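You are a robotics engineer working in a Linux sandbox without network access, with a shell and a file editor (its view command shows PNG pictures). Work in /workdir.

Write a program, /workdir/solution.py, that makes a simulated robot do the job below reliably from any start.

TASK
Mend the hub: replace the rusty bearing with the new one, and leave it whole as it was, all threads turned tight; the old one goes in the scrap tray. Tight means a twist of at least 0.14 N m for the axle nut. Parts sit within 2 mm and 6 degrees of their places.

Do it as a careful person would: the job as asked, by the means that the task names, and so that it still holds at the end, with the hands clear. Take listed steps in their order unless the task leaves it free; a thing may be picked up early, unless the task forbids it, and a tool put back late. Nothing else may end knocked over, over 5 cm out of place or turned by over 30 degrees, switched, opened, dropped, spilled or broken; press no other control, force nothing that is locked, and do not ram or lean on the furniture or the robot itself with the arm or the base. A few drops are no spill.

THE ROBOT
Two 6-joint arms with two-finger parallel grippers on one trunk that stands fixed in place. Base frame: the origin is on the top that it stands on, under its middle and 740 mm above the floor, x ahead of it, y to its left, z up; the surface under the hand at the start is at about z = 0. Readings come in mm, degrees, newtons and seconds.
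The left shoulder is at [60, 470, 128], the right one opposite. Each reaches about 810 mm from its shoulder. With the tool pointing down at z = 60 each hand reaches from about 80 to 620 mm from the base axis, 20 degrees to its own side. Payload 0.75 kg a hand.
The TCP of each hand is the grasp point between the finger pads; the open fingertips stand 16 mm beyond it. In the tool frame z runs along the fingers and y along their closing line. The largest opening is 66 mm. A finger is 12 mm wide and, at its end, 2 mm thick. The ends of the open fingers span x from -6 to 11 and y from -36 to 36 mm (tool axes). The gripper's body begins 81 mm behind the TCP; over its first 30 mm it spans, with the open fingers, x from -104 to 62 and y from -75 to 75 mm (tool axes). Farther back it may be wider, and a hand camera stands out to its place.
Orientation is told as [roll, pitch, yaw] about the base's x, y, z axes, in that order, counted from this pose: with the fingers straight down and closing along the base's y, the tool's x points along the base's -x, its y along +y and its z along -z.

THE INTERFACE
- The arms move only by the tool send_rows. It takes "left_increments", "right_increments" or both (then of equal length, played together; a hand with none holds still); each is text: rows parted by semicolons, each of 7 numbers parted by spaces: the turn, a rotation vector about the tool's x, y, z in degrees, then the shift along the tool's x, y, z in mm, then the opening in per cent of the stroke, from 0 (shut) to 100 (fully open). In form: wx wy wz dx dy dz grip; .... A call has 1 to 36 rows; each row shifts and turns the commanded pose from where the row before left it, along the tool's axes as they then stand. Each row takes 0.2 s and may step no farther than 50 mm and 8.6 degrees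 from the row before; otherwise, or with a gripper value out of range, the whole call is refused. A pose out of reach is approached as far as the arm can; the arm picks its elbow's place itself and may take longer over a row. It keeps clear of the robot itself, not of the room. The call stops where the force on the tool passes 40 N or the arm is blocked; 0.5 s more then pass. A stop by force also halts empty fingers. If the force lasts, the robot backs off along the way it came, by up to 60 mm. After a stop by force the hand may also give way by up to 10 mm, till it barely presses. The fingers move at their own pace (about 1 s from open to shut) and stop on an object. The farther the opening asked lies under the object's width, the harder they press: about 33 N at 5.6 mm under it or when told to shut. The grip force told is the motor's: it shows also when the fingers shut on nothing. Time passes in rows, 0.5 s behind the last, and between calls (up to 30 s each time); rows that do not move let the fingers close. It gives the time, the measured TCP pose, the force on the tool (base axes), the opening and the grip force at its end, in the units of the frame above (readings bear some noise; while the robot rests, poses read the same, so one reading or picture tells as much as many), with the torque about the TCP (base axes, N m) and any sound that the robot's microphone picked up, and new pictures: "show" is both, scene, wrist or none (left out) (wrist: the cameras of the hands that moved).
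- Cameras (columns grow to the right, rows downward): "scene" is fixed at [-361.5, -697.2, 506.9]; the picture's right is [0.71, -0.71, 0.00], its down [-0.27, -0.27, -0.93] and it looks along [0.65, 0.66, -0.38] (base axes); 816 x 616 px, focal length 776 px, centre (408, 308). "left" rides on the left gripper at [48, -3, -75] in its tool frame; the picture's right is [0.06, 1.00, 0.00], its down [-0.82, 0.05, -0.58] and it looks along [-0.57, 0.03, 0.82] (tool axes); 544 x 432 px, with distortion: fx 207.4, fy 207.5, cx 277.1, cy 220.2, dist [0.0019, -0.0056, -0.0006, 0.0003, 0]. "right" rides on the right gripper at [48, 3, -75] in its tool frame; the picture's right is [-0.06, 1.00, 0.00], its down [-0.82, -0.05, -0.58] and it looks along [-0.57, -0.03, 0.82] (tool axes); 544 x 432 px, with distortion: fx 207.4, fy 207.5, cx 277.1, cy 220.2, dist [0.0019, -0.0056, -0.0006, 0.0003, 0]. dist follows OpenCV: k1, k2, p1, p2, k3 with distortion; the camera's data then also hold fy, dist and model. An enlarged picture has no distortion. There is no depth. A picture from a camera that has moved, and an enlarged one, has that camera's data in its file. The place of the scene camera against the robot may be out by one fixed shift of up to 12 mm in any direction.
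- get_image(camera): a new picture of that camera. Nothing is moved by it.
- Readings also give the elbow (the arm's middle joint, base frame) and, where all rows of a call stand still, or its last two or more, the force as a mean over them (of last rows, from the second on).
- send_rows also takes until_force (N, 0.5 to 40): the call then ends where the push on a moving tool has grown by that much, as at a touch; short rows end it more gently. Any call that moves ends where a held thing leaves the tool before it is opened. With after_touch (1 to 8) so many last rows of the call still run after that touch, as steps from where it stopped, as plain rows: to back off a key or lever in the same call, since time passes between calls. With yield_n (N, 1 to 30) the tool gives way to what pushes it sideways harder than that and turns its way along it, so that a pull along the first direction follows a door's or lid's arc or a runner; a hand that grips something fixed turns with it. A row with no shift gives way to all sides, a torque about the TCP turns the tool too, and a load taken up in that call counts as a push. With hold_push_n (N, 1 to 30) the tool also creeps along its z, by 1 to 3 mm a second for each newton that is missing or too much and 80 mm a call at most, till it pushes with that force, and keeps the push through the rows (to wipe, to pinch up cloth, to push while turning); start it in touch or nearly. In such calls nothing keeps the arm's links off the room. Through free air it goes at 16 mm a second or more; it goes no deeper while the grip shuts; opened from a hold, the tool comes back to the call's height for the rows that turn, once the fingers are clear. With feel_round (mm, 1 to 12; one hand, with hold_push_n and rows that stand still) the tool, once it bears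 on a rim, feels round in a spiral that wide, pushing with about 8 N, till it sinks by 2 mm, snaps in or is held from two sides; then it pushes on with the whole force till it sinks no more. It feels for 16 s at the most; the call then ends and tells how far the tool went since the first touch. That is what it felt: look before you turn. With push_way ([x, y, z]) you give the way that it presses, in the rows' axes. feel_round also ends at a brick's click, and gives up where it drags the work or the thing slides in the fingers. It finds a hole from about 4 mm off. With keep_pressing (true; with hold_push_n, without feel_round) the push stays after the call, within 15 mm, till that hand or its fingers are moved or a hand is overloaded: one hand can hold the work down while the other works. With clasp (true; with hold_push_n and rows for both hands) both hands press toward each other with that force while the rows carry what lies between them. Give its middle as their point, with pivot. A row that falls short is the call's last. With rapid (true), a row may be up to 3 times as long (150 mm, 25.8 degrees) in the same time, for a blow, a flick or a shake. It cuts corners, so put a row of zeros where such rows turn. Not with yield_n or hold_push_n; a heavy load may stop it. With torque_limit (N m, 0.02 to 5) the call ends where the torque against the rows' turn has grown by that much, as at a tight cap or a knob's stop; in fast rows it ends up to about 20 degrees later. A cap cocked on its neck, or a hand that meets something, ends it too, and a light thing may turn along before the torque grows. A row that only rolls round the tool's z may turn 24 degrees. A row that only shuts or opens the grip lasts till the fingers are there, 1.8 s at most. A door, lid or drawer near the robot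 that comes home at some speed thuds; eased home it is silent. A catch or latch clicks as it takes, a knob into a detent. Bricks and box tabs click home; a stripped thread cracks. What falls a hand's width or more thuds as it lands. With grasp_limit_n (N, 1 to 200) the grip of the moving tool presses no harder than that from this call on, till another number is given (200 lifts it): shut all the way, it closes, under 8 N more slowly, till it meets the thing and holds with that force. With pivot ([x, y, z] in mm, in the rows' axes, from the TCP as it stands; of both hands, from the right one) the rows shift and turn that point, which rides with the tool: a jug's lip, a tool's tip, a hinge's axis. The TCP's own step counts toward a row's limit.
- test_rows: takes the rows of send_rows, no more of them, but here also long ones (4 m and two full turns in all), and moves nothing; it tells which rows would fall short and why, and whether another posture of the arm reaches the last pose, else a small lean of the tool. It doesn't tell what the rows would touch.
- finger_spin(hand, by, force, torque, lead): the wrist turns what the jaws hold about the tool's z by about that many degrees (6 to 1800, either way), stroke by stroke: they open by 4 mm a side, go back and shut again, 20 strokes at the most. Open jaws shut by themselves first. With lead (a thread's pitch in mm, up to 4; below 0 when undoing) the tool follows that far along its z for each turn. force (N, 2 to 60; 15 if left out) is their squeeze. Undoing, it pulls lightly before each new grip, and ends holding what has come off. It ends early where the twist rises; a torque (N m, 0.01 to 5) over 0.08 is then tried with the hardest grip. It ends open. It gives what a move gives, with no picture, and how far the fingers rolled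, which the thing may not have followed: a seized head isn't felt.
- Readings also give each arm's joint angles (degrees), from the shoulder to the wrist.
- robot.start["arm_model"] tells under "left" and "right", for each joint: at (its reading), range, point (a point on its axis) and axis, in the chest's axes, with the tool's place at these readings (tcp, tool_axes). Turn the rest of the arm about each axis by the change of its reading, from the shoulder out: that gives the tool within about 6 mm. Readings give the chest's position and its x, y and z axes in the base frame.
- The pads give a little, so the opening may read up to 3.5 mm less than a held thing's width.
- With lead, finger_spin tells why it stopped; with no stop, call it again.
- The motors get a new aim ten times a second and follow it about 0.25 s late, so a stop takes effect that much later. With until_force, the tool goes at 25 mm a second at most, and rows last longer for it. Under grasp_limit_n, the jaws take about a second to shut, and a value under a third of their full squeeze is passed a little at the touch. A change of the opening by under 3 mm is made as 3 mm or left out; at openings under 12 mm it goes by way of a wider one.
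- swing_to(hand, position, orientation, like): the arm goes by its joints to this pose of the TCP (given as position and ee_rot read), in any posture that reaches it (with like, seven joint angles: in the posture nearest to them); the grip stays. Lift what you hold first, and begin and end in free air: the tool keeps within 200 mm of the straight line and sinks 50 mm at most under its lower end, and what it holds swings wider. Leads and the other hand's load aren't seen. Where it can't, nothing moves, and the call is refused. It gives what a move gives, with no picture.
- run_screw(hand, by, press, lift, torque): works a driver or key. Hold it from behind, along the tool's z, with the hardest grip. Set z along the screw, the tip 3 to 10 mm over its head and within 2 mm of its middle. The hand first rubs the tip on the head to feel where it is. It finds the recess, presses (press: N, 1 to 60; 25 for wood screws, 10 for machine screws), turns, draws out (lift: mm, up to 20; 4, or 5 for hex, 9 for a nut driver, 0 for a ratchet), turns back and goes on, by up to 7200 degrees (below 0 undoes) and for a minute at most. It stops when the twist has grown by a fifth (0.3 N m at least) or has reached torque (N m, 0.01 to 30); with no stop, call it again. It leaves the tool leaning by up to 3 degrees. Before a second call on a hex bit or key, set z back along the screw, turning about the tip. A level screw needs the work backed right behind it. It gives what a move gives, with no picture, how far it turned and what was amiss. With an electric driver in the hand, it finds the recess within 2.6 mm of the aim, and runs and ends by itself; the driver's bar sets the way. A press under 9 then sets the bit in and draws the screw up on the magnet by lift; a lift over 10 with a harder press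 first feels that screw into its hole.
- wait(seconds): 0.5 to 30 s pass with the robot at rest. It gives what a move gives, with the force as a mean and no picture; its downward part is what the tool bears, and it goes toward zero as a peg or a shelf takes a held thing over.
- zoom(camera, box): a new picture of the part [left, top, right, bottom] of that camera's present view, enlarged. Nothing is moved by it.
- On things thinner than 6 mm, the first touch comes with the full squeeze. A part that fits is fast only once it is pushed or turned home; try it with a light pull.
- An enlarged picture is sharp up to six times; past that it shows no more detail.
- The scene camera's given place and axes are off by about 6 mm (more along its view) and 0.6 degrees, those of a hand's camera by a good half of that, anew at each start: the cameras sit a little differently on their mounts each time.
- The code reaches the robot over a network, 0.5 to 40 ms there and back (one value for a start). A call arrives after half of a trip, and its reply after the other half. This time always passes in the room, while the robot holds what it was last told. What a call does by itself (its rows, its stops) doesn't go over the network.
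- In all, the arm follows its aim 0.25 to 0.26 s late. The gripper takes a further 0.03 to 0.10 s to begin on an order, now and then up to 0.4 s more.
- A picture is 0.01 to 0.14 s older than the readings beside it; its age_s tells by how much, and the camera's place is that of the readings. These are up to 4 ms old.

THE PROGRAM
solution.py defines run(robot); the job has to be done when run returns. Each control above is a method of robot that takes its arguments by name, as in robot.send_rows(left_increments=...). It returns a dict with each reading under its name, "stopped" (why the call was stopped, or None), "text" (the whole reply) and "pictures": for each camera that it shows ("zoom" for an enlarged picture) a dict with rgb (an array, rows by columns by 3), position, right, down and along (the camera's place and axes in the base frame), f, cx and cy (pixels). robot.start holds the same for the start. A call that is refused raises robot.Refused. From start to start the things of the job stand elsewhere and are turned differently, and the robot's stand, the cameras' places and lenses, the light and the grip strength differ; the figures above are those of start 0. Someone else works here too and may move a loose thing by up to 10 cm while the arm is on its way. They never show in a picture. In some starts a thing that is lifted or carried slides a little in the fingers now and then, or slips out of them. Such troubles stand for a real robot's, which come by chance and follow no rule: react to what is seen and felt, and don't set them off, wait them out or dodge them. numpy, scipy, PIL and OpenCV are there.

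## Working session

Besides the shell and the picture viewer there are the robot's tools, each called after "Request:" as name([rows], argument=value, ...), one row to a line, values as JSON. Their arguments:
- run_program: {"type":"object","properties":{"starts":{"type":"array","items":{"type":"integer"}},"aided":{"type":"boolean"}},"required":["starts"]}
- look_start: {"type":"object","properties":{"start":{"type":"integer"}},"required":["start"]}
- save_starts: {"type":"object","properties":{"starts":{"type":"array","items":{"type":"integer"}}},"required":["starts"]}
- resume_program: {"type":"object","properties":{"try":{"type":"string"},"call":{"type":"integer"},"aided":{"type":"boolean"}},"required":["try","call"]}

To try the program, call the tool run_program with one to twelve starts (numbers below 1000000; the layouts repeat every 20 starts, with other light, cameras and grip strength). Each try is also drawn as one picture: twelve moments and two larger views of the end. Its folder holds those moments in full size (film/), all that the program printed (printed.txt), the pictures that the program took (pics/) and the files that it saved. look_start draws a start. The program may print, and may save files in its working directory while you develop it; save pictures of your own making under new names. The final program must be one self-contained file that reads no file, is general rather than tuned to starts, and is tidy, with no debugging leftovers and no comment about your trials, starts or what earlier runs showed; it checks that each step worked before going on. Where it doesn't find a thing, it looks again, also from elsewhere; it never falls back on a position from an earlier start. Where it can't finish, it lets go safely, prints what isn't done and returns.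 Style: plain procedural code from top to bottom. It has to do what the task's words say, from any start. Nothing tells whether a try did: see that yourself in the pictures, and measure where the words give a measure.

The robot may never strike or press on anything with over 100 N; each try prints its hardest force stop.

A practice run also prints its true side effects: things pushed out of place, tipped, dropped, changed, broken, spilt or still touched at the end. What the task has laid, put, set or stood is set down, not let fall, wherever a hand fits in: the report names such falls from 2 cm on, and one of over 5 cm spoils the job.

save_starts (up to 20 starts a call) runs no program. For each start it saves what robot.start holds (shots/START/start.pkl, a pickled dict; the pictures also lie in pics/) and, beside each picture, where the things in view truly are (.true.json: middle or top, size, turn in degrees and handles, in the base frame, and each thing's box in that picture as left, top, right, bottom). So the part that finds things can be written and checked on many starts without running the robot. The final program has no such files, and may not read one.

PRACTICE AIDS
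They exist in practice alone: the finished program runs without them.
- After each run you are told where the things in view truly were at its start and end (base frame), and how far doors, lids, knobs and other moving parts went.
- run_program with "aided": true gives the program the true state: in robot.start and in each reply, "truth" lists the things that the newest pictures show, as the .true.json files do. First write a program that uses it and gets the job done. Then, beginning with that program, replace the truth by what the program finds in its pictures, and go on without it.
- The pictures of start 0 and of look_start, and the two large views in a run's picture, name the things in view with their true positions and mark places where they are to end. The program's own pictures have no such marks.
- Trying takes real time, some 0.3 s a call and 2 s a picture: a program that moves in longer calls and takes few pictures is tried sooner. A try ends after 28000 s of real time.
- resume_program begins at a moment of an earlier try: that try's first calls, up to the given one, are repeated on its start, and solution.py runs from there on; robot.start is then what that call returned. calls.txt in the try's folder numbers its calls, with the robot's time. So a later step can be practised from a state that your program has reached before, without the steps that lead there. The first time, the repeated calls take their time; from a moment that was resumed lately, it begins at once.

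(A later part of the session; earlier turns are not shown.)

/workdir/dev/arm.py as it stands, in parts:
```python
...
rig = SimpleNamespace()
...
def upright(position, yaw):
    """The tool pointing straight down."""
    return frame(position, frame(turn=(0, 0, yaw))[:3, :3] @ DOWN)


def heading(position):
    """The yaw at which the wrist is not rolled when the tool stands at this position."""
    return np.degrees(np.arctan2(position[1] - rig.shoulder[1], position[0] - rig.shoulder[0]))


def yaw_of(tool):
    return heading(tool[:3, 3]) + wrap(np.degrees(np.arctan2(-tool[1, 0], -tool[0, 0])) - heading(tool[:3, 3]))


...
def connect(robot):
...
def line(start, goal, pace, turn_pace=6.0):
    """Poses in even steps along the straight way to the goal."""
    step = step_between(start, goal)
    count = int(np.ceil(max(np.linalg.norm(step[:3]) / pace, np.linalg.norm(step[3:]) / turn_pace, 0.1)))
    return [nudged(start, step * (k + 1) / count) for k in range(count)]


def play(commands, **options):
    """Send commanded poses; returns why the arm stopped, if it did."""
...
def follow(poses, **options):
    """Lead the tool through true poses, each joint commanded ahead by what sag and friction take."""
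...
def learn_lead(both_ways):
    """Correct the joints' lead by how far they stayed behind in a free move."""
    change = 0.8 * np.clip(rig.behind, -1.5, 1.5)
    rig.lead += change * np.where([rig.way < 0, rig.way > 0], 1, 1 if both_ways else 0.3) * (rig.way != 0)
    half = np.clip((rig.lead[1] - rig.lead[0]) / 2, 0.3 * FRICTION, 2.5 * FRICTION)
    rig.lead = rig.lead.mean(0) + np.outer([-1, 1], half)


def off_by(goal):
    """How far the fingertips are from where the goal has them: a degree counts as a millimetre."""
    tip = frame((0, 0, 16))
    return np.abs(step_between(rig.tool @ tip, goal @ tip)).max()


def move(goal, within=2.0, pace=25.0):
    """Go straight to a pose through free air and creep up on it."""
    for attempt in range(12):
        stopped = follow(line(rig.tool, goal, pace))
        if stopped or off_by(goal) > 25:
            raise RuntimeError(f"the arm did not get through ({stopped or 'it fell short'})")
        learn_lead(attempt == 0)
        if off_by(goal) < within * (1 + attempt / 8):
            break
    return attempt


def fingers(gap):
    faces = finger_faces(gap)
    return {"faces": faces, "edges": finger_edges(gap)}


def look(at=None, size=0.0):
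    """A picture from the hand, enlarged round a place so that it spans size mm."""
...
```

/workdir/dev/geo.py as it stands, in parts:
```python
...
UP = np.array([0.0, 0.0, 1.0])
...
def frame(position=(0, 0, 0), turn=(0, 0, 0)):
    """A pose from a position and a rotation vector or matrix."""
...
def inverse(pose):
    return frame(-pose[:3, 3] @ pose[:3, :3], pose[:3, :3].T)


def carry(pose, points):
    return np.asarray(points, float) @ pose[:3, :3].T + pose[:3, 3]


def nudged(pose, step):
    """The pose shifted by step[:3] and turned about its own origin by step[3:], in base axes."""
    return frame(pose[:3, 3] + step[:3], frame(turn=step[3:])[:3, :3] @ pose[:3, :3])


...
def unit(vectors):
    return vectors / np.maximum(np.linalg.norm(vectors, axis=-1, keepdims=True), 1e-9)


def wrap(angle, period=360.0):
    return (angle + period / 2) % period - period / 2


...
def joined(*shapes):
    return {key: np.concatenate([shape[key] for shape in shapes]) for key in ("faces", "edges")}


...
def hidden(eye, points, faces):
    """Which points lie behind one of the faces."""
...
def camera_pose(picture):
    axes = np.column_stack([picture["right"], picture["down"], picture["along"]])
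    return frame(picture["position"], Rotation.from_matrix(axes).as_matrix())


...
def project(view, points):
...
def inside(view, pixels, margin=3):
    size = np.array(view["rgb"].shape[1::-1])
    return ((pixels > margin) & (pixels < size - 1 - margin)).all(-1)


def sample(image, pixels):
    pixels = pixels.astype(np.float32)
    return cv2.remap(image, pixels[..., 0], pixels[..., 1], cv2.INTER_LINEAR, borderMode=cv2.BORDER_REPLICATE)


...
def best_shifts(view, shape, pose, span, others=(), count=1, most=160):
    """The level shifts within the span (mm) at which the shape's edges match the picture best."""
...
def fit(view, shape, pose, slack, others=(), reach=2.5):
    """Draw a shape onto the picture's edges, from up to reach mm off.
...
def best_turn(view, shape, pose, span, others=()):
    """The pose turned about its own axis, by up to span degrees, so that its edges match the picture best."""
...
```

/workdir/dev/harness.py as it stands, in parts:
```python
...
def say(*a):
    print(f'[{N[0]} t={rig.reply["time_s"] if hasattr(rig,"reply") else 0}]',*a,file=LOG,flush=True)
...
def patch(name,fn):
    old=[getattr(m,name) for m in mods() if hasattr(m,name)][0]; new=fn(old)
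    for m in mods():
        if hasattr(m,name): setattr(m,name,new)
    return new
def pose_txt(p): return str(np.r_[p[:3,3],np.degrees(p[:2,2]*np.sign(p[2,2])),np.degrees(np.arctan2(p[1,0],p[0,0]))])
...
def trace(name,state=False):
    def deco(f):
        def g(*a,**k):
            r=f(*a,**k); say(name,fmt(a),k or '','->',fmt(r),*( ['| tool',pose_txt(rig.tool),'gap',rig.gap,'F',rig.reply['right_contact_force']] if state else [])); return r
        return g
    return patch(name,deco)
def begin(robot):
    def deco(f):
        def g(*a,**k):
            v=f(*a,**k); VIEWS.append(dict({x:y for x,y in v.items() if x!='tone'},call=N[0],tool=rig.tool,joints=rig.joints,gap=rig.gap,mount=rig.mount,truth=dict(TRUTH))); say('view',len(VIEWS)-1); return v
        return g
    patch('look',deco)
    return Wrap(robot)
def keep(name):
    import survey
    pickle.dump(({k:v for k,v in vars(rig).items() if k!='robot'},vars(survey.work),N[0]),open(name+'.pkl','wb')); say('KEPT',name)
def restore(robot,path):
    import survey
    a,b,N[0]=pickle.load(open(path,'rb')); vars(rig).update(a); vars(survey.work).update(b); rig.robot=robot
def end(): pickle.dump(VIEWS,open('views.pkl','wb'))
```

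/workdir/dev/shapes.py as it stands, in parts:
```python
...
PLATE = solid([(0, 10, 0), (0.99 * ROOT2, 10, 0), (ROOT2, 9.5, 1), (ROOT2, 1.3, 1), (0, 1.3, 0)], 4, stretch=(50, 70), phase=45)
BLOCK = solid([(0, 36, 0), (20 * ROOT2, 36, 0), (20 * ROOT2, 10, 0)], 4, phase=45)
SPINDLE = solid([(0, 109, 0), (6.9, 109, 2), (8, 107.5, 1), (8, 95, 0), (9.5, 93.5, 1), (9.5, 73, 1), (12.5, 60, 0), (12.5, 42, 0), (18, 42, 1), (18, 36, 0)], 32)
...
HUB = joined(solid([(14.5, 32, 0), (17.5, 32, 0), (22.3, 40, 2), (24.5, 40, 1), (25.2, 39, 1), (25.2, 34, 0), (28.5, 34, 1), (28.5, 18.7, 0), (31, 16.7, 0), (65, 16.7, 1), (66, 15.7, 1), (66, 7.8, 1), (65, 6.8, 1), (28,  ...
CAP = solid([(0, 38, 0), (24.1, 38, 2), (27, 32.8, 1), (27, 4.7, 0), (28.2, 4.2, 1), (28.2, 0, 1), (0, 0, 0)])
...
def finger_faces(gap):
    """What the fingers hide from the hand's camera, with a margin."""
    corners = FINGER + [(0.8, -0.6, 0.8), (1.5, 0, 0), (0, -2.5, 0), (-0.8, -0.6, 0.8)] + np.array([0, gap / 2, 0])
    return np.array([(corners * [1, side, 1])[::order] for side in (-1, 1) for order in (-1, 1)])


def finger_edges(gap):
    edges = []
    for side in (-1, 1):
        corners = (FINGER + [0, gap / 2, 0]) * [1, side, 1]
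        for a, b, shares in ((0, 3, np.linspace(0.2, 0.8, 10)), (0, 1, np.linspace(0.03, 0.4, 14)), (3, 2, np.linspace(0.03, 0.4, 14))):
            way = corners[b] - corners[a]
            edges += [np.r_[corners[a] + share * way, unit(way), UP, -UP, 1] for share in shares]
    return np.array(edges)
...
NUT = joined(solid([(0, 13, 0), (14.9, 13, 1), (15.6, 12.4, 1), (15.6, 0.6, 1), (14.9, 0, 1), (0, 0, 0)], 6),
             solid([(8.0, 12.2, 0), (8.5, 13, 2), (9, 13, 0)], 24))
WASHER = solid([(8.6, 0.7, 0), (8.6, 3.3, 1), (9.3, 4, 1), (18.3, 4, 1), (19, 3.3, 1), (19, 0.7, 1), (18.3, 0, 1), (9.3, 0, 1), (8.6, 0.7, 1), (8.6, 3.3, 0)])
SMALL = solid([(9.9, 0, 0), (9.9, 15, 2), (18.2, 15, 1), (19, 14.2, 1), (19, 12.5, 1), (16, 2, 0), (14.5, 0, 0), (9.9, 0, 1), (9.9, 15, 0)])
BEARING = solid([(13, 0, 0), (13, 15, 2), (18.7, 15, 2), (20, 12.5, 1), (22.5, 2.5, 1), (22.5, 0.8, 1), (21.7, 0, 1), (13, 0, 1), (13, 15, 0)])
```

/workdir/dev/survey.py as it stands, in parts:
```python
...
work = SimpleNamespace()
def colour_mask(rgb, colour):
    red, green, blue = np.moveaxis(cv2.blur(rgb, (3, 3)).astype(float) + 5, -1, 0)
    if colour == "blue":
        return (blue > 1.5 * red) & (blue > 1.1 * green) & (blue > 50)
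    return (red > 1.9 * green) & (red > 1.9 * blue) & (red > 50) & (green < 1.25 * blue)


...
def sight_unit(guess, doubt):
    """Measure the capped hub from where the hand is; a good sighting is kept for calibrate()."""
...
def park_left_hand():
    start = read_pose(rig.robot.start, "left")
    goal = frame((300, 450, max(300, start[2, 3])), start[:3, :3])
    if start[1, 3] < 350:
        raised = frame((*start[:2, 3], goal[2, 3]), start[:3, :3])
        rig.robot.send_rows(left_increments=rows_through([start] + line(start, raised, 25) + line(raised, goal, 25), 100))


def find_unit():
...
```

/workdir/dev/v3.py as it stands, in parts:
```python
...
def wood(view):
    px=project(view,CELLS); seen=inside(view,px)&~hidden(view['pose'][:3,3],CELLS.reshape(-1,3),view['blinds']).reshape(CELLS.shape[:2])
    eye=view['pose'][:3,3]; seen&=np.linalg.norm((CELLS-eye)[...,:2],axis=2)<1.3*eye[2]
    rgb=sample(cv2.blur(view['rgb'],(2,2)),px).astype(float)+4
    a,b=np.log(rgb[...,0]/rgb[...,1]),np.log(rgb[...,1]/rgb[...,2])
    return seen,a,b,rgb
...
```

View /workdir/dev/a.png

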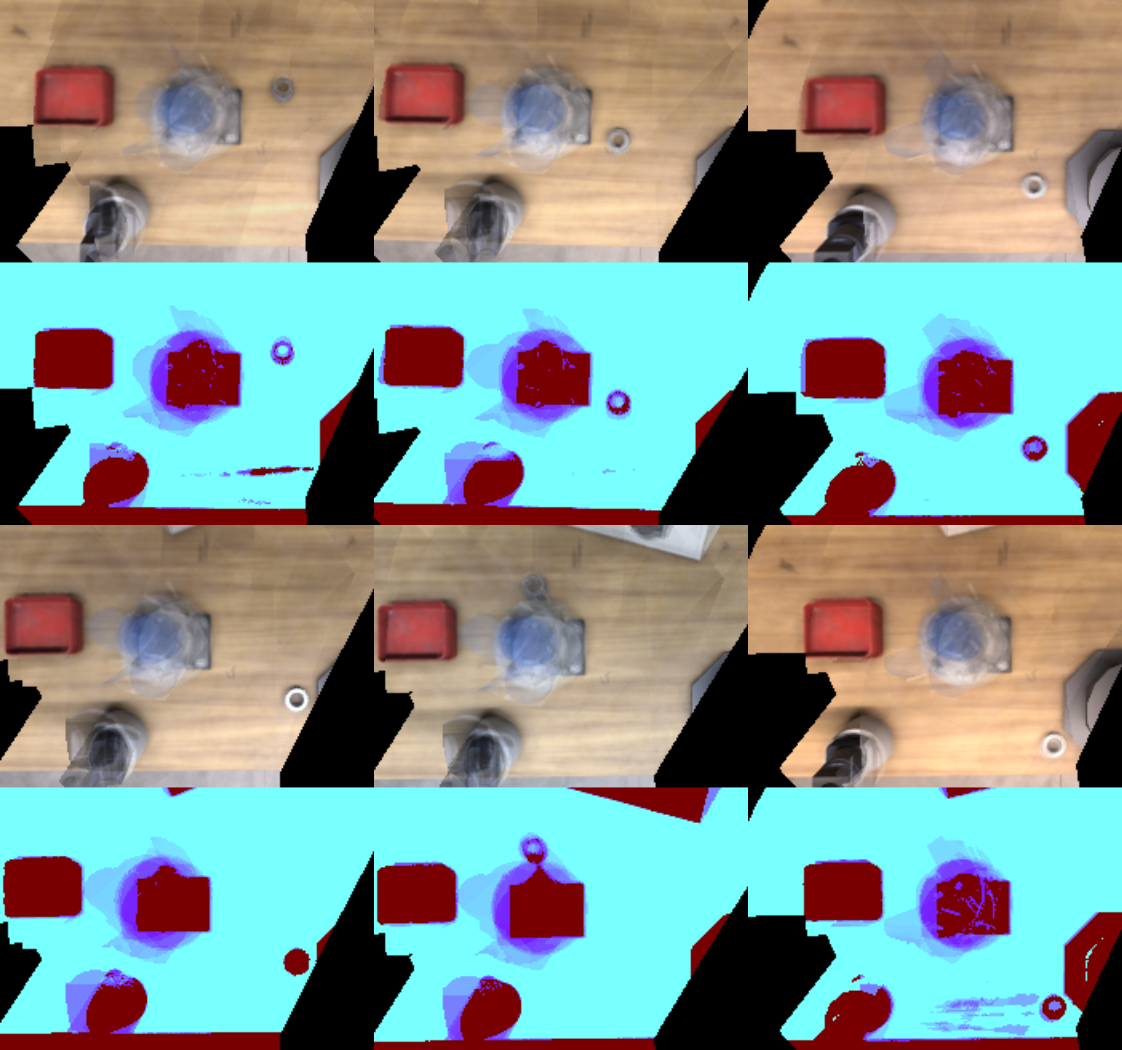

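```bash
cd /workdir/dev; python3 - <<'EOF'
s=open('arm.py').read()
s=s.replace('''def fingers(gap):
    faces = finger_faces(gap)
    return {"faces": faces, "edges": finger_edges(gap)}
''','''def creep(goal, give=3.0, stride=2.5, learn=False):
    """Go to a pose in short steps; ends early, with False, once the tool is held back by more than give mm."""
    way = unit(goal[:3, 3] - rig.tool[:3, 3])
    for pose in line(rig.tool, goal, stride, 2.0):
        stopped = follow([pose])
        lag = (pose[:3, 3] - rig.tool[:3, 3]) @ way
        if stopped or lag > give:
            return False
        if learn and lag < learn * give:
            learn_lead(False)
    return True


def relax():
    """Take the push off the tool where it stands."""
    follow([rig.tool])


def raised(pose, height):
    return frame(pose[:3, 3] + height * UP, pose[:3, :3])


def set_grip(opening):
    """Open the fingers to so many mm, or shut them (0) with the full squeeze."""
    rig.grip = float(np.clip(opening / 0.66, 0, 100))
    play([rig.command])


def roll(degrees, advance=0.0, pace=20.0, **options):
    """Turn the wrist alone (above 0 tightens) while the tool goes ahead by advance mm."""
    count = int(np.ceil(max(abs(degrees) / pace, 0.1)))
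    step, commands = frame((0, 0, advance / count), (0, 0, degrees / count)), [rig.command]
    for _ in range(count):
        commands.append(commands[-1] @ step)
    return play(commands[1:], **options)
''')
s=s.replace("change = 0.8 * np.clip(rig.behind, -1.5, 1.5)","change = (0.9 if both_ways else 0.6) * np.clip(rig.behind, -1.5, 1.5)")
s=s.replace('''    """Go straight to a pose through free air and creep up on it."""
''','''    """Go straight to a pose through free air and creep up on it."""
    twist = yaw_of(rig.tool) - heading(rig.tool[:3, 3]) - yaw_of(goal) + heading(goal[:3, 3])
    if abs(twist) > 100:
        roll(twist)
''')
s=s.replace("learn_lead(attempt == 0)","learn_lead(attempt == 0 and far)").replace("    for attempt in range(12):\n        stopped","    far = off_by(goal) > 15\n    for attempt in range(12):\n        stopped")
open('arm.py','w').write(s)

s=open('survey.py').read()
s+='''

CELL = 3.0
CELLS = np.dstack(np.meshgrid(np.arange(-90, 420, CELL), np.arange(-500, 260, CELL), 0.0, indexing="ij"))


def table_colours(view):
    """Which cells of the table a view shows, which of them are bare wood, and their colours."""
    eye, pixels = view["pose"][:3, 3], project(view, CELLS)
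    seen = inside(view, pixels) & (np.linalg.norm((CELLS - eye)[..., :2], axis=2) < 1.3 * eye[2])
    seen[seen] = ~hidden(eye, CELLS[seen], view["blinds"])
    rgb = sample(cv2.blur(view["rgb"], (2, 2)), pixels)
    warmth = -np.diff(np.log(rgb + 4.0), axis=2)
    usual = np.percentile(warmth[seen], 60, axis=0) if seen.any() else np.zeros(2)
    warm = (warmth > 0.42 * usual) | ((rgb[..., :1] > 245) & [True, False])
    return seen, seen & (warm & (warmth < usual + 0.25)).all(2) & (rgb[..., 0] > 45), rgb


def survey():
    """Look at the hub and the table round it from several sides: calibrates the arm and maps the free wood."""
    middle = work.stand[:3, 3]
    ahead = unit((middle - rig.shoulder) * [1, 1, 0])
    work.seen, work.bare, red = (np.zeros(CELLS.shape[:2]) for _ in range(3))
    for forward, left, height in ((-100, 100, 200), (-150, 0, 170), (-120, -110, 200), (0, -120, 200), (130, 0, 240), (0, 0, 190), (0, 0, 155)):
        position = middle + forward * ahead + left * np.cross(UP, ahead) + height * UP
        facing = np.degrees(np.arctan2(*(middle - position)[1::-1])) if left else heading(position)
        move(upright(position, facing), within=6)
        sight_unit(work.stand, 6)
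        view = look()
        seen, bare, rgb = table_colours(view)
        work.seen, work.bare, red = work.seen + seen, work.bare + bare, red + (seen & colour_mask(rgb, "red"))
    count, _, stats, middles = cv2.connectedComponentsWithStats((red > 0.6 * work.seen).astype(np.uint8))
    if count < 2 or stats[1:, 4].max() * CELL ** 2 < 5000:
        raise RuntimeError("the scrap tray was not found")
    work.tray = CELLS[0, 0] + CELL * np.r_[middles[1 + np.argmax(stats[1:, 4])][::-1], 0]
'''
open('survey.py','w').write(s)
EOF
cat > parts.py <<'EOF'
from survey import *

# ---------------------------------------------------------------- handling the parts

PARTS = {  # seat: height of its foot when fitted; tips: height of the fingertips over its foot when it is gripped
    "dust cap": dict(shape=CAP, seat=81.0, height=38, radius=28.2, width=54.4, tips=7.0),
    "axle nut": dict(shape=NUT, seat=98.0, height=13, radius=15.6, width=26.4, tips=2.2),
    "washer": dict(shape=WASHER, seat=94.0, height=4, radius=19.0, width=36.8, tips=0.5),
    "outer bearing": dict(shape=SMALL, seat=79.0, height=15, radius=19.0, width=36.8, tips=9.5),
    "hub": dict(shape=HUB, seat=47.0, height=40, radius=66.0, width=56.6, tips=21.0),
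    "rusty bearing": dict(shape=BEARING, seat=42.0, height=15, radius=22.5, width=43.8, tips=-2.0),
    "new bearing": dict(shape=BEARING, seat=42.0, height=15, radius=22.5, width=43.8, tips=0.5),
}
HULL = [(0, -6, 13, 42), (15, -16, 17, 53), (40, -40, 30, 75), (97, -104, 62, 75)]  # open gripper: over the tips, x from, to, y
SPINDLE_TOP = 109.0


def others_than(name):
    """The things that may hide a part."""
    return [(PARTS[other]["shape"], pose) for other, pose in work.poses.items() if other != name] + [(STAND, work.stand)]


def locate(name, view, guess, doubt, slack):
    """The pose of a part in a view, sought within doubt mm of a guess, and the share of its edges that are confirmed."""
    shape, others, found = PARTS[name]["shape"], others_than(name), []
    others = [(other, pose) for other, pose in others if np.linalg.norm((pose - guess)[:2, 3]) < 130]
    for shift in best_shifts(view, shape, guess, doubt, others, count=2):
        pose = nudged(guess, np.r_[shift, 0, 0, 0])
        if name in ("axle nut", "hub"):
            pose = fit(view, shape, pose, np.r_[slack[:5], 0.1], others)[0] if name == "hub" else pose
            pose = best_turn(view, shape, pose, 30 if name == "axle nut" else 45, others)
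        found.append(fit(view, shape, pose, slack, others, reach=1.5)[:2])
    return max(found, key=lambda entry: entry[1])


def measure(name, doubt=5.0):
    """Look at a resting part from where the hand is and note its pose; returns the confirmed share of its edges."""
    part, guess = PARTS[name], work.poses[name]
    view = look(carry(guess, (0, 0, part["height"] / 2)), 2 * (part["radius"] + doubt) + 20)
    pose, share = locate(name, view, guess, doubt, [3, 3, 0.7, 0.7, 0.7, 3])
    if share > 0.4:
        work.poses[name] = pose
    return share


def measure_held(name):
    """Look at how the part lies in the fingers."""
    part, guess = PARTS[name], rig.tool @ work.held
    view = look(carry(guess, (0, 0, part["height"] / 2)), 2 * part["radius"] + 30)
    pose, share = locate(name, view, guess, 4, [2, 2, 2, 3, 3, 3])
    if share > 0.4:
        work.held = inverse(rig.tool) @ pose
    return share


def obstacles(name):
    """Upright cylinders (x, y, radius, top) that the gripper has to stay clear of."""
    found = [(0, 0, 50, 80), (0, 0, 30, 400), (*rig.shoulder[:2], 105, 20), (*rig.shoulder[:2], 70, 250)]
    found += [(*carry(work.stand, (x, y, 0))[:2], radius, top)
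              for x, y, radius, top in [(0, 0, 14, 109), (0, 0, 30, 57), (0, -20, 51, 10), (0, 20, 51, 10)]
              + [(x, y, 16, 16) for x in (-37, 37) for y in (-57, 57)]]
    found += [(work.tray[0], work.tray[1] + y, 58, 28) for y in (-25, 25)]
    return found + [(*pose[:2, 3], PARTS[other]["radius"], pose[2, 3] + PARTS[other]["height"])
                    for other, pose in work.poses.items() if other != name]


def clearance(tool, name):
    """The least room, in mm, round the open gripper at this pose."""
    things, least = np.array(obstacles(name)), 99.0
    local = carry(inverse(tool), np.column_stack([things[:, :2], np.full(len(things), tool[2, 3])]))
    for above, back, front, side in HULL:
        beyond = np.column_stack([np.maximum(back - local[:, 0], local[:, 0] - front), np.abs(local[:, 1]) - side])
        room = np.linalg.norm(np.maximum(beyond, 0), axis=1) + np.minimum(beyond.max(1), 0) - things[:, 2]
        least = np.min(room[things[:, 3] + 4 > tool[2, 3] - 16 + above], initial=least)
    return least


def grip_pose(name, yaw):
    """Where the tool grips a part: the middle of the fingertips on it, or for the nut the wrist's axis."""
    tool = upright(work.poses[name][:3, 3] + (PARTS[name]["tips"] + 16) * UP, yaw)
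    return tool if name == "axle nut" else tool @ frame((-3, 0, 0))


def grip_yaws(name):
    """The yaws at which the fingers can take a part, the least rolled first."""
    pose = work.poses[name]
    straight, turned = heading(pose[:3, 3]), np.degrees(np.arctan2(pose[1, 0], pose[0, 0]))
    period = {"axle nut": 60, "hub": 90}.get(name)
    rolls = wrap(turned - straight, period) + period * np.arange(-3, 4) if period else np.arange(-150, 151, 15)
    return [straight + angle for angle in sorted(rolls, key=abs) if abs(angle) < 160]


def travel(goal, height, within=2.0):
    """Bring the tool to a pose by way of a height."""
    if rig.tool[2, 3] < height - 3:
        move(raised(rig.tool, height - rig.tool[2, 3]), within=5)
    if goal[2, 3] < height - 3:
        move(raised(goal, height - goal[2, 3]), within=5)
    move(goal, within)


def holding(name):
    return abs(rig.gap - PARTS[name]["width"]) < 2.5


def reach_for(name, yaw):
    """Bring the open fingers round a part, looking at it on the way."""
    part = PARTS[name]
    over = max(part["height"], SPINDLE_TOP - work.poses[name][2, 3] if name in work.fitted else 0) - part["tips"] + 12
    travel(raised(grip_pose(name, yaw), over + 12), 150)
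    if measure(name) < 0.4:
        return False
    yaw = min(grip_yaws(name), key=lambda other: abs(other - yaw))
    move(raised(grip_pose(name, yaw), over), within=1.5)
    if not creep(raised(grip_pose(name, yaw), 3), stride=6, give=4, learn=0.6):
        return False
    measure(name, 3)
    goal = grip_pose(name, min(grip_yaws(name), key=lambda other: abs(other - yaw)))
    move(raised(goal, 3), within=0.7)
    creep(goal, stride=1.5, give=2)
    return True


def close_on(name):
    set_grip(0)
    work.held = inverse(rig.tool) @ work.poses[name]
    return holding(name)


def lift(name, height):
    """Draw the held part straight up until its foot is at this height."""
    goal = raised(rig.tool, height - (rig.tool @ work.held)[2, 3])
    return creep(goal, give=12 if name == "hub" else 5, stride=3, learn=1.0 if name == "hub" else 0.4) and holding(name)


def free_spot(name):
    """The bare place nearest to the spindle at which a part can stand and be taken again."""
    radius = PARTS[name]["radius"]
    bare = cv2.morphologyEx((work.bare > 0).astype(np.uint8), cv2.MORPH_CLOSE, np.ones((3, 3)))
    room = CELL * cv2.distanceTransform(np.pad(bare, 1), cv2.DIST_L2, 5)[1:-1, 1:-1] - max(radius + 12, 45)
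    for x, y, size, top in obstacles(name):
        needed = max(radius + (45 if top < 45 else 15), 55 if top < 45 else 75 if top < 97 else 125)
        room = np.minimum(room, np.hypot(CELLS[..., 0] - x, CELLS[..., 1] - y) - size - needed)
    reach = np.linalg.norm((CELLS - rig.shoulder)[..., :2], axis=2)
    cost = np.linalg.norm(CELLS - work.stand[:3, 3], axis=2) - 20 * np.minimum(room, 0) + 2 * np.maximum(np.abs(reach - 330) - 110, 0)
    return CELLS.reshape(-1, 3)[np.argmin(cost)]


def lay_down(name, goal):
    """Set the held part down with the tool at about this pose, by feel, and let go."""
    move(raised(goal, 7), within=2)
    creep(raised(goal, -8), stride=2, give=2.5)
    relax()
    work.poses[name] = rig.tool @ work.held
    set_grip(66)


def park(name):
    """Stand the held part on a free place of the table."""
    spot = free_spot(name)
    level = upright(spot, heading(spot) + yaw_of(rig.tool) - heading(rig.tool[:3, 3]) * 1 if False else heading(spot))
    foot = carry(level, work.held[:3, 3])
    goal = frame(2 * spot - foot, level[:3, :3])
    move(raised(goal, rig.tool[2, 3] - goal[2, 3]), within=5)
    lay_down(name, goal)
    pose = work.poses[name]
    work.poses[name] = frame((*pose[:2, 3], 0), (0, 0, np.degrees(np.arctan2(pose[1, 0], pose[0, 0]))))
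    move(raised(rig.tool, PARTS[name]["height"] + 15), within=4)
    measure(name)


def take_off(name):
    """Lift a part off the spindle."""
    yaw = grip_yaws(name)[0]
    if not (reach_for(name, yaw) and close_on(name)):
        raise RuntimeError("no grip on the " + name)
    if name == "axle nut":
        unscrew()
    if not lift(name, SPINDLE_TOP + (8 if name != "dust cap" else 10)):
        raise RuntimeError("could not lift the " + name)
    del work.poses[name]
    work.fitted.remove(name)
    measure_held(name)


def regrip_nut(roll_to, height):
    """Let go of the nut, wind the wrist back to about this roll and grip the flats again at this height."""
    relax()
    set_grip(42)
    roll(60 * np.trunc((roll_to - rig.joints[5]) / 60), pace=24)
    move(upright(np.r_[work.axis, height], yaw_of(rig.tool)), within=0.7)
    set_grip(0)


def unscrew():
    work.axis, height = work.poses["axle nut"][:2, 3], grip_pose("axle nut", 0)[2, 3]
    for stroke in range(16):
        regrip_nut(160, height)
        angle = -160 - rig.joints[5]
        roll(angle, angle * 1.5 / 360)
        height -= angle * 1.5 / 360
        if stroke > 3 and creep(raised(rig.tool, 6), stride=2, give=3):
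            return
    raise RuntimeError("the nut does not come off")
EOF
cat >> shapes.py <<'EOF'
STAND = joined(SPINDLE, BLOCK, PLATE)
EOF
cat > ../solution.py <<'EOF'
import sys
sys.path.insert(0,'/workdir/dev')
import parts as P, harness as H
from parts import *
def run(robot):
    robot=H.begin(robot)
    for n in ('sight_unit','measure_mount','measure','measure_held','locate','free_spot'): H.trace(n)
    for n in ('move','creep','set_grip','roll'): H.trace(n,True)
    try:
        connect(robot); park_left_hand(); find_unit(); P.survey()
        H.say(rig.zero,H.pose_txt(work.stand),work.tray)
        work.fitted=[n for n in PARTS if n!='new bearing']
        work.poses={n:raised(work.stand,PARTS[n]['seat']) for n in work.fitted}
        t=H.TRUTH; work.poses['new bearing']=work.stand@frame((np.array(t['new bearing']['centre'])-t['trailer hub']['centre'])*[1,1,0])
        H.keep('s0')
        for k,n in enumerate(work.fitted[:5]):
            P.take_off(n); P.park(n); H.keep(f's{k+1}')
    finally: H.end()
EOF
```

```text
(no output)
```

Request:
run_program(starts=[15,20,23,29], aided=true)

```text
start 15: the program crashed; ended at 220 s after 220 calls; force stops 0; side effects: trailer hub is still touched; picture: runs/014_start15/film.png
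truly, at the start (base frame, mm): new bearing middle [225.0, -296.0, 8.0], turned -104.0 degrees; trailer hub middle [175.0, -150.0, 67.0], turned -90.0 degrees; dust cap middle [175.0, -150.0, 100.0], turned -90.0 degrees; scrap tray top [205.0, 80.0, 4.0], turned -90.0 degrees; fuse holder middle [270.0, 595.0, 10.0], turned -90.0 degrees; pushrod middle [280.0, -690.0, 42.0], turned -90.0 degrees; leaflet middle [543.0, -41.0, 133.0], turned -99.0 degrees
truly, at the end (base frame, mm): new bearing middle [225.0, -296.0, 8.0], turned -104.0 degrees; trailer hub middle [175.0, -151.0, 67.0], turned -95.0 degrees; small bearing middle [175.0, -150.0, 87.0], turned -91.0 degrees; thrust washer middle [64.0, -235.0, 2.0], turned -71.0 degrees; dust cap middle [302.0, -215.0, 19.0], turned -115.0 degrees; scrap tray top [205.0, 80.0, 4.0], turned -90.0 degrees; scrap tray middle [205.0, 80.0, 14.0], turned -90.0 degrees; fuse holder middle [270.0, 595.0, 10.0], turned -90.0 degrees; leaflet middle [543.0, -41.0, 133.0], turned -99.0 degrees
Traceback (most recent call last):
  File "solution.py", line 17, in run
    P.take_off(n); P.park(n); H.keep(f's{k+1}')
    ~~~~~~~~~~^^^
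  File "/workdir/dev/parts.py", line 176, in take_off
    raise RuntimeError("no grip on the " + name)
RuntimeError: no grip on the outer bearing

start 20: the program crashed; ended at 221 s after 229 calls; force stops 0; side effects: trailer hub is still touched; picture: runs/014_start20/film.png
truly, at the start (base frame, mm): new bearing middle [134.0, -224.0, 8.0], turned 44.0 degrees; trailer hub middle [175.0, -100.0, 67.0], turned -90.0 degrees; dust cap middle [175.0, -100.0, 100.0], turned -90.0 degrees; scrap tray top [205.0, 130.0, 4.0], turned -90.0 degrees; leaflet middle [533.0, -214.0, 133.0], turned -90.0 degrees; fuse holder middle [270.0, 645.0, 10.0], turned -90.0 degrees; pushrod middle [280.0, -640.0, 42.0], turned -90.0 degrees; pushrod middle [280.0, -680.0, 42.0], turned -90.0 degrees; pushrod middle [280.0, -720.0, 42.0], turned -90.0 degrees
truly, at the end (base frame, mm): new bearing middle [134.0, -224.0, 8.0], turned 44.0 degrees; trailer hub middle [175.0, -101.0, 67.0], turned -92.0 degrees; small bearing middle [175.0, -100.0, 87.0], turned -90.0 degrees; thrust washer middle [316.0, -110.0, 2.0], turned -109.0 degrees; axle nut middle [277.0, -199.0, 7.0], turned -40.0 degrees; dust cap middle [52.0, -168.0, 19.0], turned -71.0 degrees; scrap tray top [205.0, 130.0, 4.0], turned -90.0 degrees; scrap tray middle [205.0, 130.0, 14.0], turned -90.0 degrees; fuse holder middle [270.0, 645.0, 10.0], turned -90.0 degrees; leaflet middle [533.0, -214.0, 133.0], turned -90.0 degrees
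Traceback (most recent call last):
  File "solution.py", line 17, in run
    P.take_off(n); P.park(n); H.keep(f's{k+1}')
    ~~~~~~~~~~^^^
  File "/workdir/dev/parts.py", line 176, in take_off
    raise RuntimeError("no grip on the " + name)
RuntimeError: no grip on the outer bearing

start 23: the program crashed; ended at 226 s after 228 calls; force stops 0; side effects: outer bearing is still touched; picture: runs/014_start23/film.png
truly, at the start (base frame, mm): new bearing middle [62.0, -310.0, 8.0], turned 178.0 degrees; trailer hub middle [175.0, -200.0, 67.0], turned -90.0 degrees; dust cap middle [175.0, -200.0, 100.0], turned -90.0 degrees; scrap tray top [205.0, 30.0, 4.0], turned -90.0 degrees; fuse holder middle [270.0, 545.0, 10.0], turned -90.0 degrees; leaflet middle [510.0, -119.0, 133.0], turned -89.0 degrees; pushrod middle [280.0, -740.0, 42.0], turned -90.0 degrees; leaflet middle [624.0, 780.0, 133.0], turned -90.0 degrees
truly, at the end (base frame, mm): new bearing middle [62.0, -310.0, 8.0], turned 178.0 degrees; trailer hub middle [175.0, -200.0, 67.0], turned -90.0 degrees; small bearing middle [175.0, -200.0, 87.0], turned -92.0 degrees; thrust washer middle [294.0, -266.0, 2.0], turned -117.0 degrees; axle nut middle [306.0, -143.0, 7.0], turned -36.0 degrees; dust cap middle [33.0, -195.0, 19.0], turned -61.0 degrees; scrap tray top [205.0, 30.0, 4.0], turned -90.0 degrees; scrap tray middle [205.0, 30.0, 14.0], turned -90.0 degrees; fuse holder middle [270.0, 545.0, 10.0], turned -90.0 degrees; leaflet middle [510.0, -119.0, 133.0], turned -89.0 degrees; leaflet middle [624.0, 780.0, 133.0], turned -90.0 degrees
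Traceback (most recent call last):
  File "solution.py", line 17, in run
    P.take_off(n); P.park(n); H.keep(f's{k+1}')
    ~~~~~~~~~~^^^
  File "/workdir/dev/parts.py", line 180, in take_off
    raise RuntimeError("could not lift the " + name)
RuntimeError: could not lift the outer bearing

start 29: the program crashed; ended at 223 s after 223 calls; force stops 0; side effects: outer bearing is still touched; picture: runs/014_start29/film.png
truly, at the start (base frame, mm): new bearing middle [287.0, -80.0, 8.0], turned -169.0 degrees; trailer hub middle [175.0, -100.0, 67.0], turned -90.0 degrees; dust cap middle [175.0, -100.0, 100.0], turned -90.0 degrees; scrap tray top [205.0, 130.0, 4.0], turned -90.0 degrees; scrap tray middle [205.0, 130.0, 14.0], turned -90.0 degrees; leaflet middle [483.0, -208.0, 133.0], turned -106.0 degrees
truly, at the end (base frame, mm): new bearing middle [287.0, -80.0, 8.0], turned -169.0 degrees; trailer hub middle [176.0, -100.0, 67.0], turned -90.0 degrees; small bearing middle [175.0, -100.0, 87.0], turned -91.0 degrees; thrust washer middle [55.0, -170.0, 2.0], turned -72.0 degrees; axle nut middle [288.0, -188.0, 7.0], turned -40.0 degrees; dust cap middle [188.0, -244.0, 19.0], turned -102.0 degrees; scrap tray top [205.0, 130.0, 4.0], turned -90.0 degrees; scrap tray middle [205.0, 130.0, 14.0], turned -90.0 degrees; leaflet middle [483.0, -208.0, 133.0], turned -106.0 degrees; fuse holder middle [270.0, 645.0, 10.0], turned -90.0 degrees
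Traceback (most recent call last):
  File "solution.py", line 17, in run
    P.take_off(n); P.park(n); H.keep(f's{k+1}')
    ~~~~~~~~~~^^^
  File "/workdir/dev/parts.py", line 180, in take_off
    raise RuntimeError("could not lift the " + name)
RuntimeError: could not lift the outer bearing
```

```bash
cd /workdir/runs; cat > ../dev/lg.py <<'EOF'
import sys,re
run=sys.argv[1]; a=int(sys.argv[2]) if len(sys.argv)>2 else 0; b=int(sys.argv[3]) if len(sys.argv)>3 else 10**9; pat=sys.argv[4] if len(sys.argv)>4 else ''
n=0
for l in open(f'/workdir/runs/{run}/log.txt'):
    m=re.match(r'\[(\d+) t=',l)
    if m: n=int(m.group(1))
    if a<=n<=b and re.search(pat,l):
        l=re.sub(r' t=[\d.]+','',l); l=re.sub(r'(-?\d+\.\d*)',lambda m:(f'{float(m.group(1)):.1f}' if abs(float(m.group(1)))>=1 else f'{float(m.group(1)):.2f}').replace('-0.00','0').replace('0.00','0'),l)
        l=re.sub(r'\s+',' ',l).replace("{'within': ","{w").replace('[ ','[').replace(' ]',']').replace("'",''); print(l[:230])
EOF
python3 ../dev/lg.py 014_start15 0 999 'measure|locate|KEPT|set_grip' | cut -c1-200 | grep -v "set_grip (42\|gap 26"; python3 ../dev/lg.py 014_start15 205; python3 ../dev/lg.py 014_start23 215
```

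```text
[2] measure_mount () -> 1.0 
[28] KEPT s0 
[30] locate (dust cap, {}, [182.5 -152.2 81.0 0 0 -1.0], 5.0, (3, 3, 0.70, 0.70, 0.70, 3)) -> ([182.7 -152.2 80.9 -0.26 0.19 -0.94], 0.88) 
[30] measure (dust cap) -> 0.88 
[39] locate (dust cap, {}, [182.7 -152.2 80.9 -0.26 0.19 -0.94], 3, (3, 3, 0.70, 0.70, 0.70, 3)) -> ([182.7 -152.4 80.8 -0.03 0.20 -0.89], 0.92) 
[39] measure (dust cap, 3) -> 0.92 
[46] set_grip (0) -> None | tool [183.7 -149.4 103.3 0.03 0.04 -111.2] gap 54.8 F [-0.60, 1.0, 4.5] 
[60] locate (dust cap, {}, [182.8 -152.9 119.1 0.08 0.49 -0.74], 4, (2, 2, 2, 3, 3, 3)) -> ([182.7 -152.8 119.0 0.14 0.45 -0.59], 0.91) 
[60] measure_held (dust cap) -> 0.91 
[70] set_grip (66) -> None | tool [311.4 -216.9 22.7 0.32 -0.77 -135.8] gap 65.9 F [0.70, 0.90, -1.0] 
[72] locate (dust cap, {}, [309.6 -219.6 0 0 0 -25.2], 5.0, (3, 3, 0.70, 0.70, 0.70, 3)) -> ([309.3 -219.5 -0.22 -0.06 0.28 -25.5], 0.95) 
[72] measure (dust cap) -> 0.95 
[72] KEPT s1 
[75] locate (axle nut, {}, [182.5 -152.2 98.0 0 0 -1.0], 5.0, (3, 3, 0.70, 0.70, 0.70, 3)) -> ([182.5 -152.1 99.4 0.20 0.30 -0.95], 0.99) 
[75] measure (axle nut) -> 0.99 
[81] locate (axle nut, {}, [182.5 -152.1 99.4 0.20 0.30 -0.95], 3, (3, 3, 0.70, 0.70, 0.70, 3)) -> ([182.7 -152.3 99.9 0.39 0.49 -0.92], 1.0) 
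[81] measure (axle nut, 3) -> 1.0 
[90] set_grip (0) -> None | tool [182.6 -152.4 117.8 -0.03 0.02 -121.1] gap 25.9 F [0.80, 0.90, 2.5] 
[95] set_grip (0) -> None | tool [182.4 -152.1 118.1 0.08 -0.04 119.7] gap 25.9 F [-1.0, -1.7, -0.40] 
[108] set_grip (0) -> None | tool [182.2 -151.8 120.4 0.07 -0.10 112.7] gap 25.9 F [4.0, 6.0, 3.7] 
[156] locate (axle nut, {}, [182.5 -152.4 117.2 -0.48 -0.28 172.5], 4, (2, 2, 2, 3, 3, 3)) -> ([182.0 -152.9 116.5 -1.1 -0.83 170.6], 0.90) 
[156] measure_held (axle nut) -> 0.90 
[165] set_grip (66) -> None | tool [322.7 -126.1 22.5 0.24 0 -127.6] gap 65.9 F [-2.1, -2.4, 0.30] 
[167] locate (axle nut, {}, [322.9 -126.0 0 0 0 -9.4], 5.0, (3, 3, 0.70, 0.70, 0.70, 3)) -> ([323.2 -125.5 0.68 0.22 0.19 -7.9], 0.93) 
[167] measure (axle nut) -> 0.93 
[167] KEPT s2 
[170] locate (washer, {}, [182.5 -152.2 94.0 0 0 -1.0], 5.0, (3, 3, 0.70, 0.70, 0.70, 3)) -> ([183.0 -151.8 94.7 0.11 0.11 -1.0], 0.67) 
[170] measure (washer) -> 0.67 
[177] locate (washer, {}, [183.0 -151.8 94.7 0.11 0.11 -1.0], 3, (3, 3, 0.70, 0.70, 0.70, 3)) -> ([182.9 -151.8 95.1 0.29 0.41 -1.0], 0.74) 
[177] measure (washer, 3) -> 0.74 
[182] set_grip (0) -> None | tool [183.4 -149.6 110.7 0.05 0.14 -111.2] gap 36.6 F [-1.6, -2.3, 2.4] 
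[191] locate (washer, {}, [183.2 -151.9 116.5 0.27 0.53 -1.0], 4, (2, 2, 2, 3, 3, 3)) -> ([182.8 -152.2 116.8 -0.46 -0.45 -1.0], 0.87) 
[191] measure_held (washer) -> 0.87 
[200] set_grip (66) -> None | tool [69.4 -232.9 17.7 -0.16 0 -92.5] gap 65.9 F [-1.6, 0.40, -3.9] 
[202] locate (washer, {}, [69.7 -235.4 0 0 0 17.7], 5.0, (3, 3, 0.70, 0.70, 0.70, 3)) -> ([69.8 -235.2 1.5 -0.07 -0.39 17.8], 0.95) 
[202] measure (washer) -> 0.95 
[202] KEPT s3 
[206] locate (outer bearing, {}, [182.5 -152.2 79.0 0 0 -1.0], 5.0, (3, 3, 0.70, 0.70, 0.70, 3)) -> ([182.8 -151.8 78.7 0.26 0.33 -1.0], 0.84) 
[206] measure (outer bearing) -> 0.84 
[214] locate (outer bearing, {}, [182.8 -151.8 78.7 0.26 0.33 -1.0], 3, (3, 3, 0.70, 0.70, 0.70, 3)) -> ([183.0 -151.9 79.1 0.03 0.36 -1.0], 0.88) 
[214] measure (outer bearing, 3) -> 0.88 
[220] set_grip (0) -> None | tool [184.4 -148.6 102.9 -0.05 0.09 -111.0] gap 48.1 F [0.30, 1.8, 1.6] 
[205] move ([183.6 -149.4 149.0 0 0 -111.1], 2.0) -> 1 | tool [182.8 -148.0 149.8 0.21 -0.16 -111.2] gap 65.9 F [-0.30, 3.0, -2.5] 
[206] view 30 
[206] locate (outer bearing, {}, [182.5 -152.2 79.0 0 0 -1.0], 5.0, (3, 3, 0.70, 0.70, 0.70, 3)) -> ([182.8 -151.8 78.7 0.26 0.33 -1.0], 0.84) 
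[206] measure (outer bearing) -> 0.84 
[207] move ([183.9 -149.0 136.7 0 0 -111.1]) {w1.5} -> 0 | tool [183.9 -147.5 137.9 0.06 -0.08 -111.1] gap 65.9 F [-1.1, 0.80, 4.3] 
[213] creep ([183.9 -149.0 107.2 0 0 -111.1]) {stride: 6, give: 4, learn: 0.60} -> True | tool [183.6 -148.1 107.3 0.29 0.15 -111.1] gap 65.9 F [-1.2, 1.0, 3.1] 
[214] view 31 
[214] locate (outer bearing, {}, [182.8 -151.8 78.7 0.26 0.33 -1.0], 3, (3, 3, 0.70, 0.70, 0.70, 3)) -> ([183.0 -151.9 79.1 0.03 0.36 -1.0], 0.88) 
[214] measure (outer bearing, 3) -> 0.88 
[216] move ([184.1 -149.1 107.6 0 0 -111.1]) {w0.70} -> 1 | tool [183.5 -148.7 107.5 0.16 -0.13 -111.2] gap 65.9 F [1.5, 5.2, -2.6] 
[219] creep ([184.1 -149.1 104.6 0 0 -111.1]) {stride: 1.5, give: 2} -> True | tool [184.0 -149.3 103.0 0.12 0.23 -111.1] gap 65.9 F [-0.30, -3.0, 0.90] 
[220] set_grip (0) -> None | tool [184.4 -148.6 102.9 -0.05 0.09 -111.0] gap 48.1 F [0.30, 1.8, 1.6] 
[215] move ([169.7 -194.1 136.3 0 0 -111.7]) {w1.5} -> 2 | tool [170.6 -192.9 136.5 0.03 -0.08 -111.8] gap 66.0 F [1.3, 1.4, 0.60] 
[220] creep ([169.7 -194.1 106.8 0 0 -111.7]) {stride: 6, give: 4, learn: 0.60} -> True | tool [169.9 -194.7 107.8 0.13 0.21 -111.8] gap 66.0 F [0.90, 1.1, 3.8] 
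[221] view 31 
[221] locate (outer bearing, {}, [168.6 -196.9 78.3 0.12 0.37 0.13], 3, (3, 3, 0.70, 0.70, 0.70, 3)) -> ([169.0 -196.6 78.5 -0.08 0.15 0.08], 0.84) 
[221] measure (outer bearing, 3) -> 0.84 
[222] move ([170.1 -193.8 107.0 0 0 -111.8]) {w0.70} -> 0 | tool [170.0 -193.8 106.4 0.12 -0.11 -111.8] gap 66.0 F [-0.10, 2.2, 4.6] 
[224] creep ([170.1 -193.8 104.0 0 0 -111.8]) {stride: 1.5, give: 2} -> True | tool [170.7 -193.2 104.9 -0.18 -0.32 -111.7] gap 66.0 F [-0.20, -3.3, 1.9] 
[225] set_grip (0) -> None | tool [170.3 -192.9 104.8 -0.05 -0.26 -111.7] gap 36.4 F [0.40, 0.20, 4.1] 
[228] creep ([170.3 -192.9 143.3 -0.05 -0.26 -111.7]) {give: 5, stride: 3, learn: 0.40} -> False | tool [169.8 -193.5 107.2 0.17 0.30 -111.6] gap 36.4 F [-1.2, -0.30, -21.6] 
```

```bash
cd /workdir; grep KEPT runs/014_start*/log.txt | grep s3; cat >> dev/harness.py <<'EOF'
def tr(name):
    t=[v for k,v in TRUTH.items() if name in k]
    return ' '.join(f"{x['centre']} tilt {x['tilt']} yaw {x['yaw']} z {x['foot_top_z']}" for x in t)
def steps(name):
    def deco(f):
        def g(*a,**k):
            r=f(*a,**k); say('  .',pose_txt(rig.tool),'gap',rig.gap,'F',rig.reply['right_contact_force'],'T',rig.reply['right_ft_torque'],tr(name)); return r
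        return g
    patch('play',deco)
def scene(at,size=120):
    s=rig.robot.get_image(camera='scene')['pictures']['scene'] if not hasattr(rig,'scene') else rig.scene
    rig.scene=s; c=project(dict(s,pose=camera_pose(s)),np.array(at,float)); h=size/2*s['f']/np.linalg.norm(s['position']-at)
    rig.robot.zoom(camera='scene',box=[int(max(0,c[0]-1.3*h)),int(max(0,c[1]-h)),int(min(816,c[0]+1.3*h)),int(min(616,c[1]+h))])
def guard(f):
    try: f()
    except Exception: say(traceback.format_exc()); print(traceback.format_exc().strip().split('\n')[-1])
    finally: end()
EOF
cat > solution.py <<'EOF'
import sys
sys.path.insert(0,'/workdir/dev')
import parts as P, harness as H
from parts import *
def run(robot):
  robot=H.begin(robot)
  def body():
    H.restore(robot,'/workdir/runs/014_start23/s3.pkl')
    n='outer bearing'
    P.reach_for(n,grip_yaws(n)[0]); H.steps('small')
    P.close_on(n); H.scene(work.stand[:3,3]+[0,0,95],80)
    g=rig.tool
    for k in range(1,14):
        follow([raised(g,1.5*k)])
        if k in(4,8): H.scene(work.stand[:3,3]+[0,0,95],80); P.look(work.stand[:3,3]+[0,0,95],70)
        if rig.reply['right_contact_force'][2]<-33: break
    P.roll(20); P.roll(-40); P.roll(20)
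    H.scene(work.stand[:3,3]+[0,0,95],80)
  H.guard(body)
EOF
```

```text
runs/014_start15/log.txt:[202 t=205.0] KEPT s3
runs/014_start20/log.txt:[210 t=205.3] KEPT s3
runs/014_start23/log.txt:[209 t=211.2] KEPT s3
runs/014_start29/log.txt:[207 t=209.9] KEPT s3
```

Request:
resume_program(try="014_start23", call=209, aided=true)

```text
start 23: the program ran to its end; ended at 240 s after 42 calls; force stops 0; side effects: none; picture: runs/015_start23/film.png
truly, at the start (base frame, mm): new bearing middle [62.0, -310.0, 8.0], turned 178.0 degrees; trailer hub middle [175.0, -200.0, 67.0], turned -90.0 degrees; dust cap middle [175.0, -200.0, 100.0], turned -90.0 degrees; scrap tray top [205.0, 30.0, 4.0], turned -90.0 degrees; fuse holder middle [270.0, 545.0, 10.0], turned -90.0 degrees; leaflet middle [510.0, -119.0, 133.0], turned -89.0 degrees; pushrod middle [280.0, -740.0, 42.0], turned -90.0 degrees; leaflet middle [624.0, 780.0, 133.0], turned -90.0 degrees
truly, at the end (base frame, mm): new bearing middle [62.0, -310.0, 8.0], turned 178.0 degrees; trailer hub middle [175.0, -201.0, 67.0], turned -97.0 degrees; small bearing middle [175.0, -200.0, 87.0], turned -94.0 degrees; thrust washer middle [294.0, -266.0, 2.0], turned -117.0 degrees; axle nut middle [306.0, -143.0, 7.0], turned -36.0 degrees; dust cap middle [33.0, -195.0, 19.0], turned -61.0 degrees; scrap tray top [205.0, 30.0, 4.0], turned -90.0 degrees; scrap tray middle [205.0, 30.0, 14.0], turned -90.0 degrees; fuse holder middle [270.0, 545.0, 10.0], turned -90.0 degrees; leaflet middle [510.0, -119.0, 133.0], turned -89.0 degrees; leaflet middle [624.0, 780.0, 133.0], turned -90.0 degrees
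```

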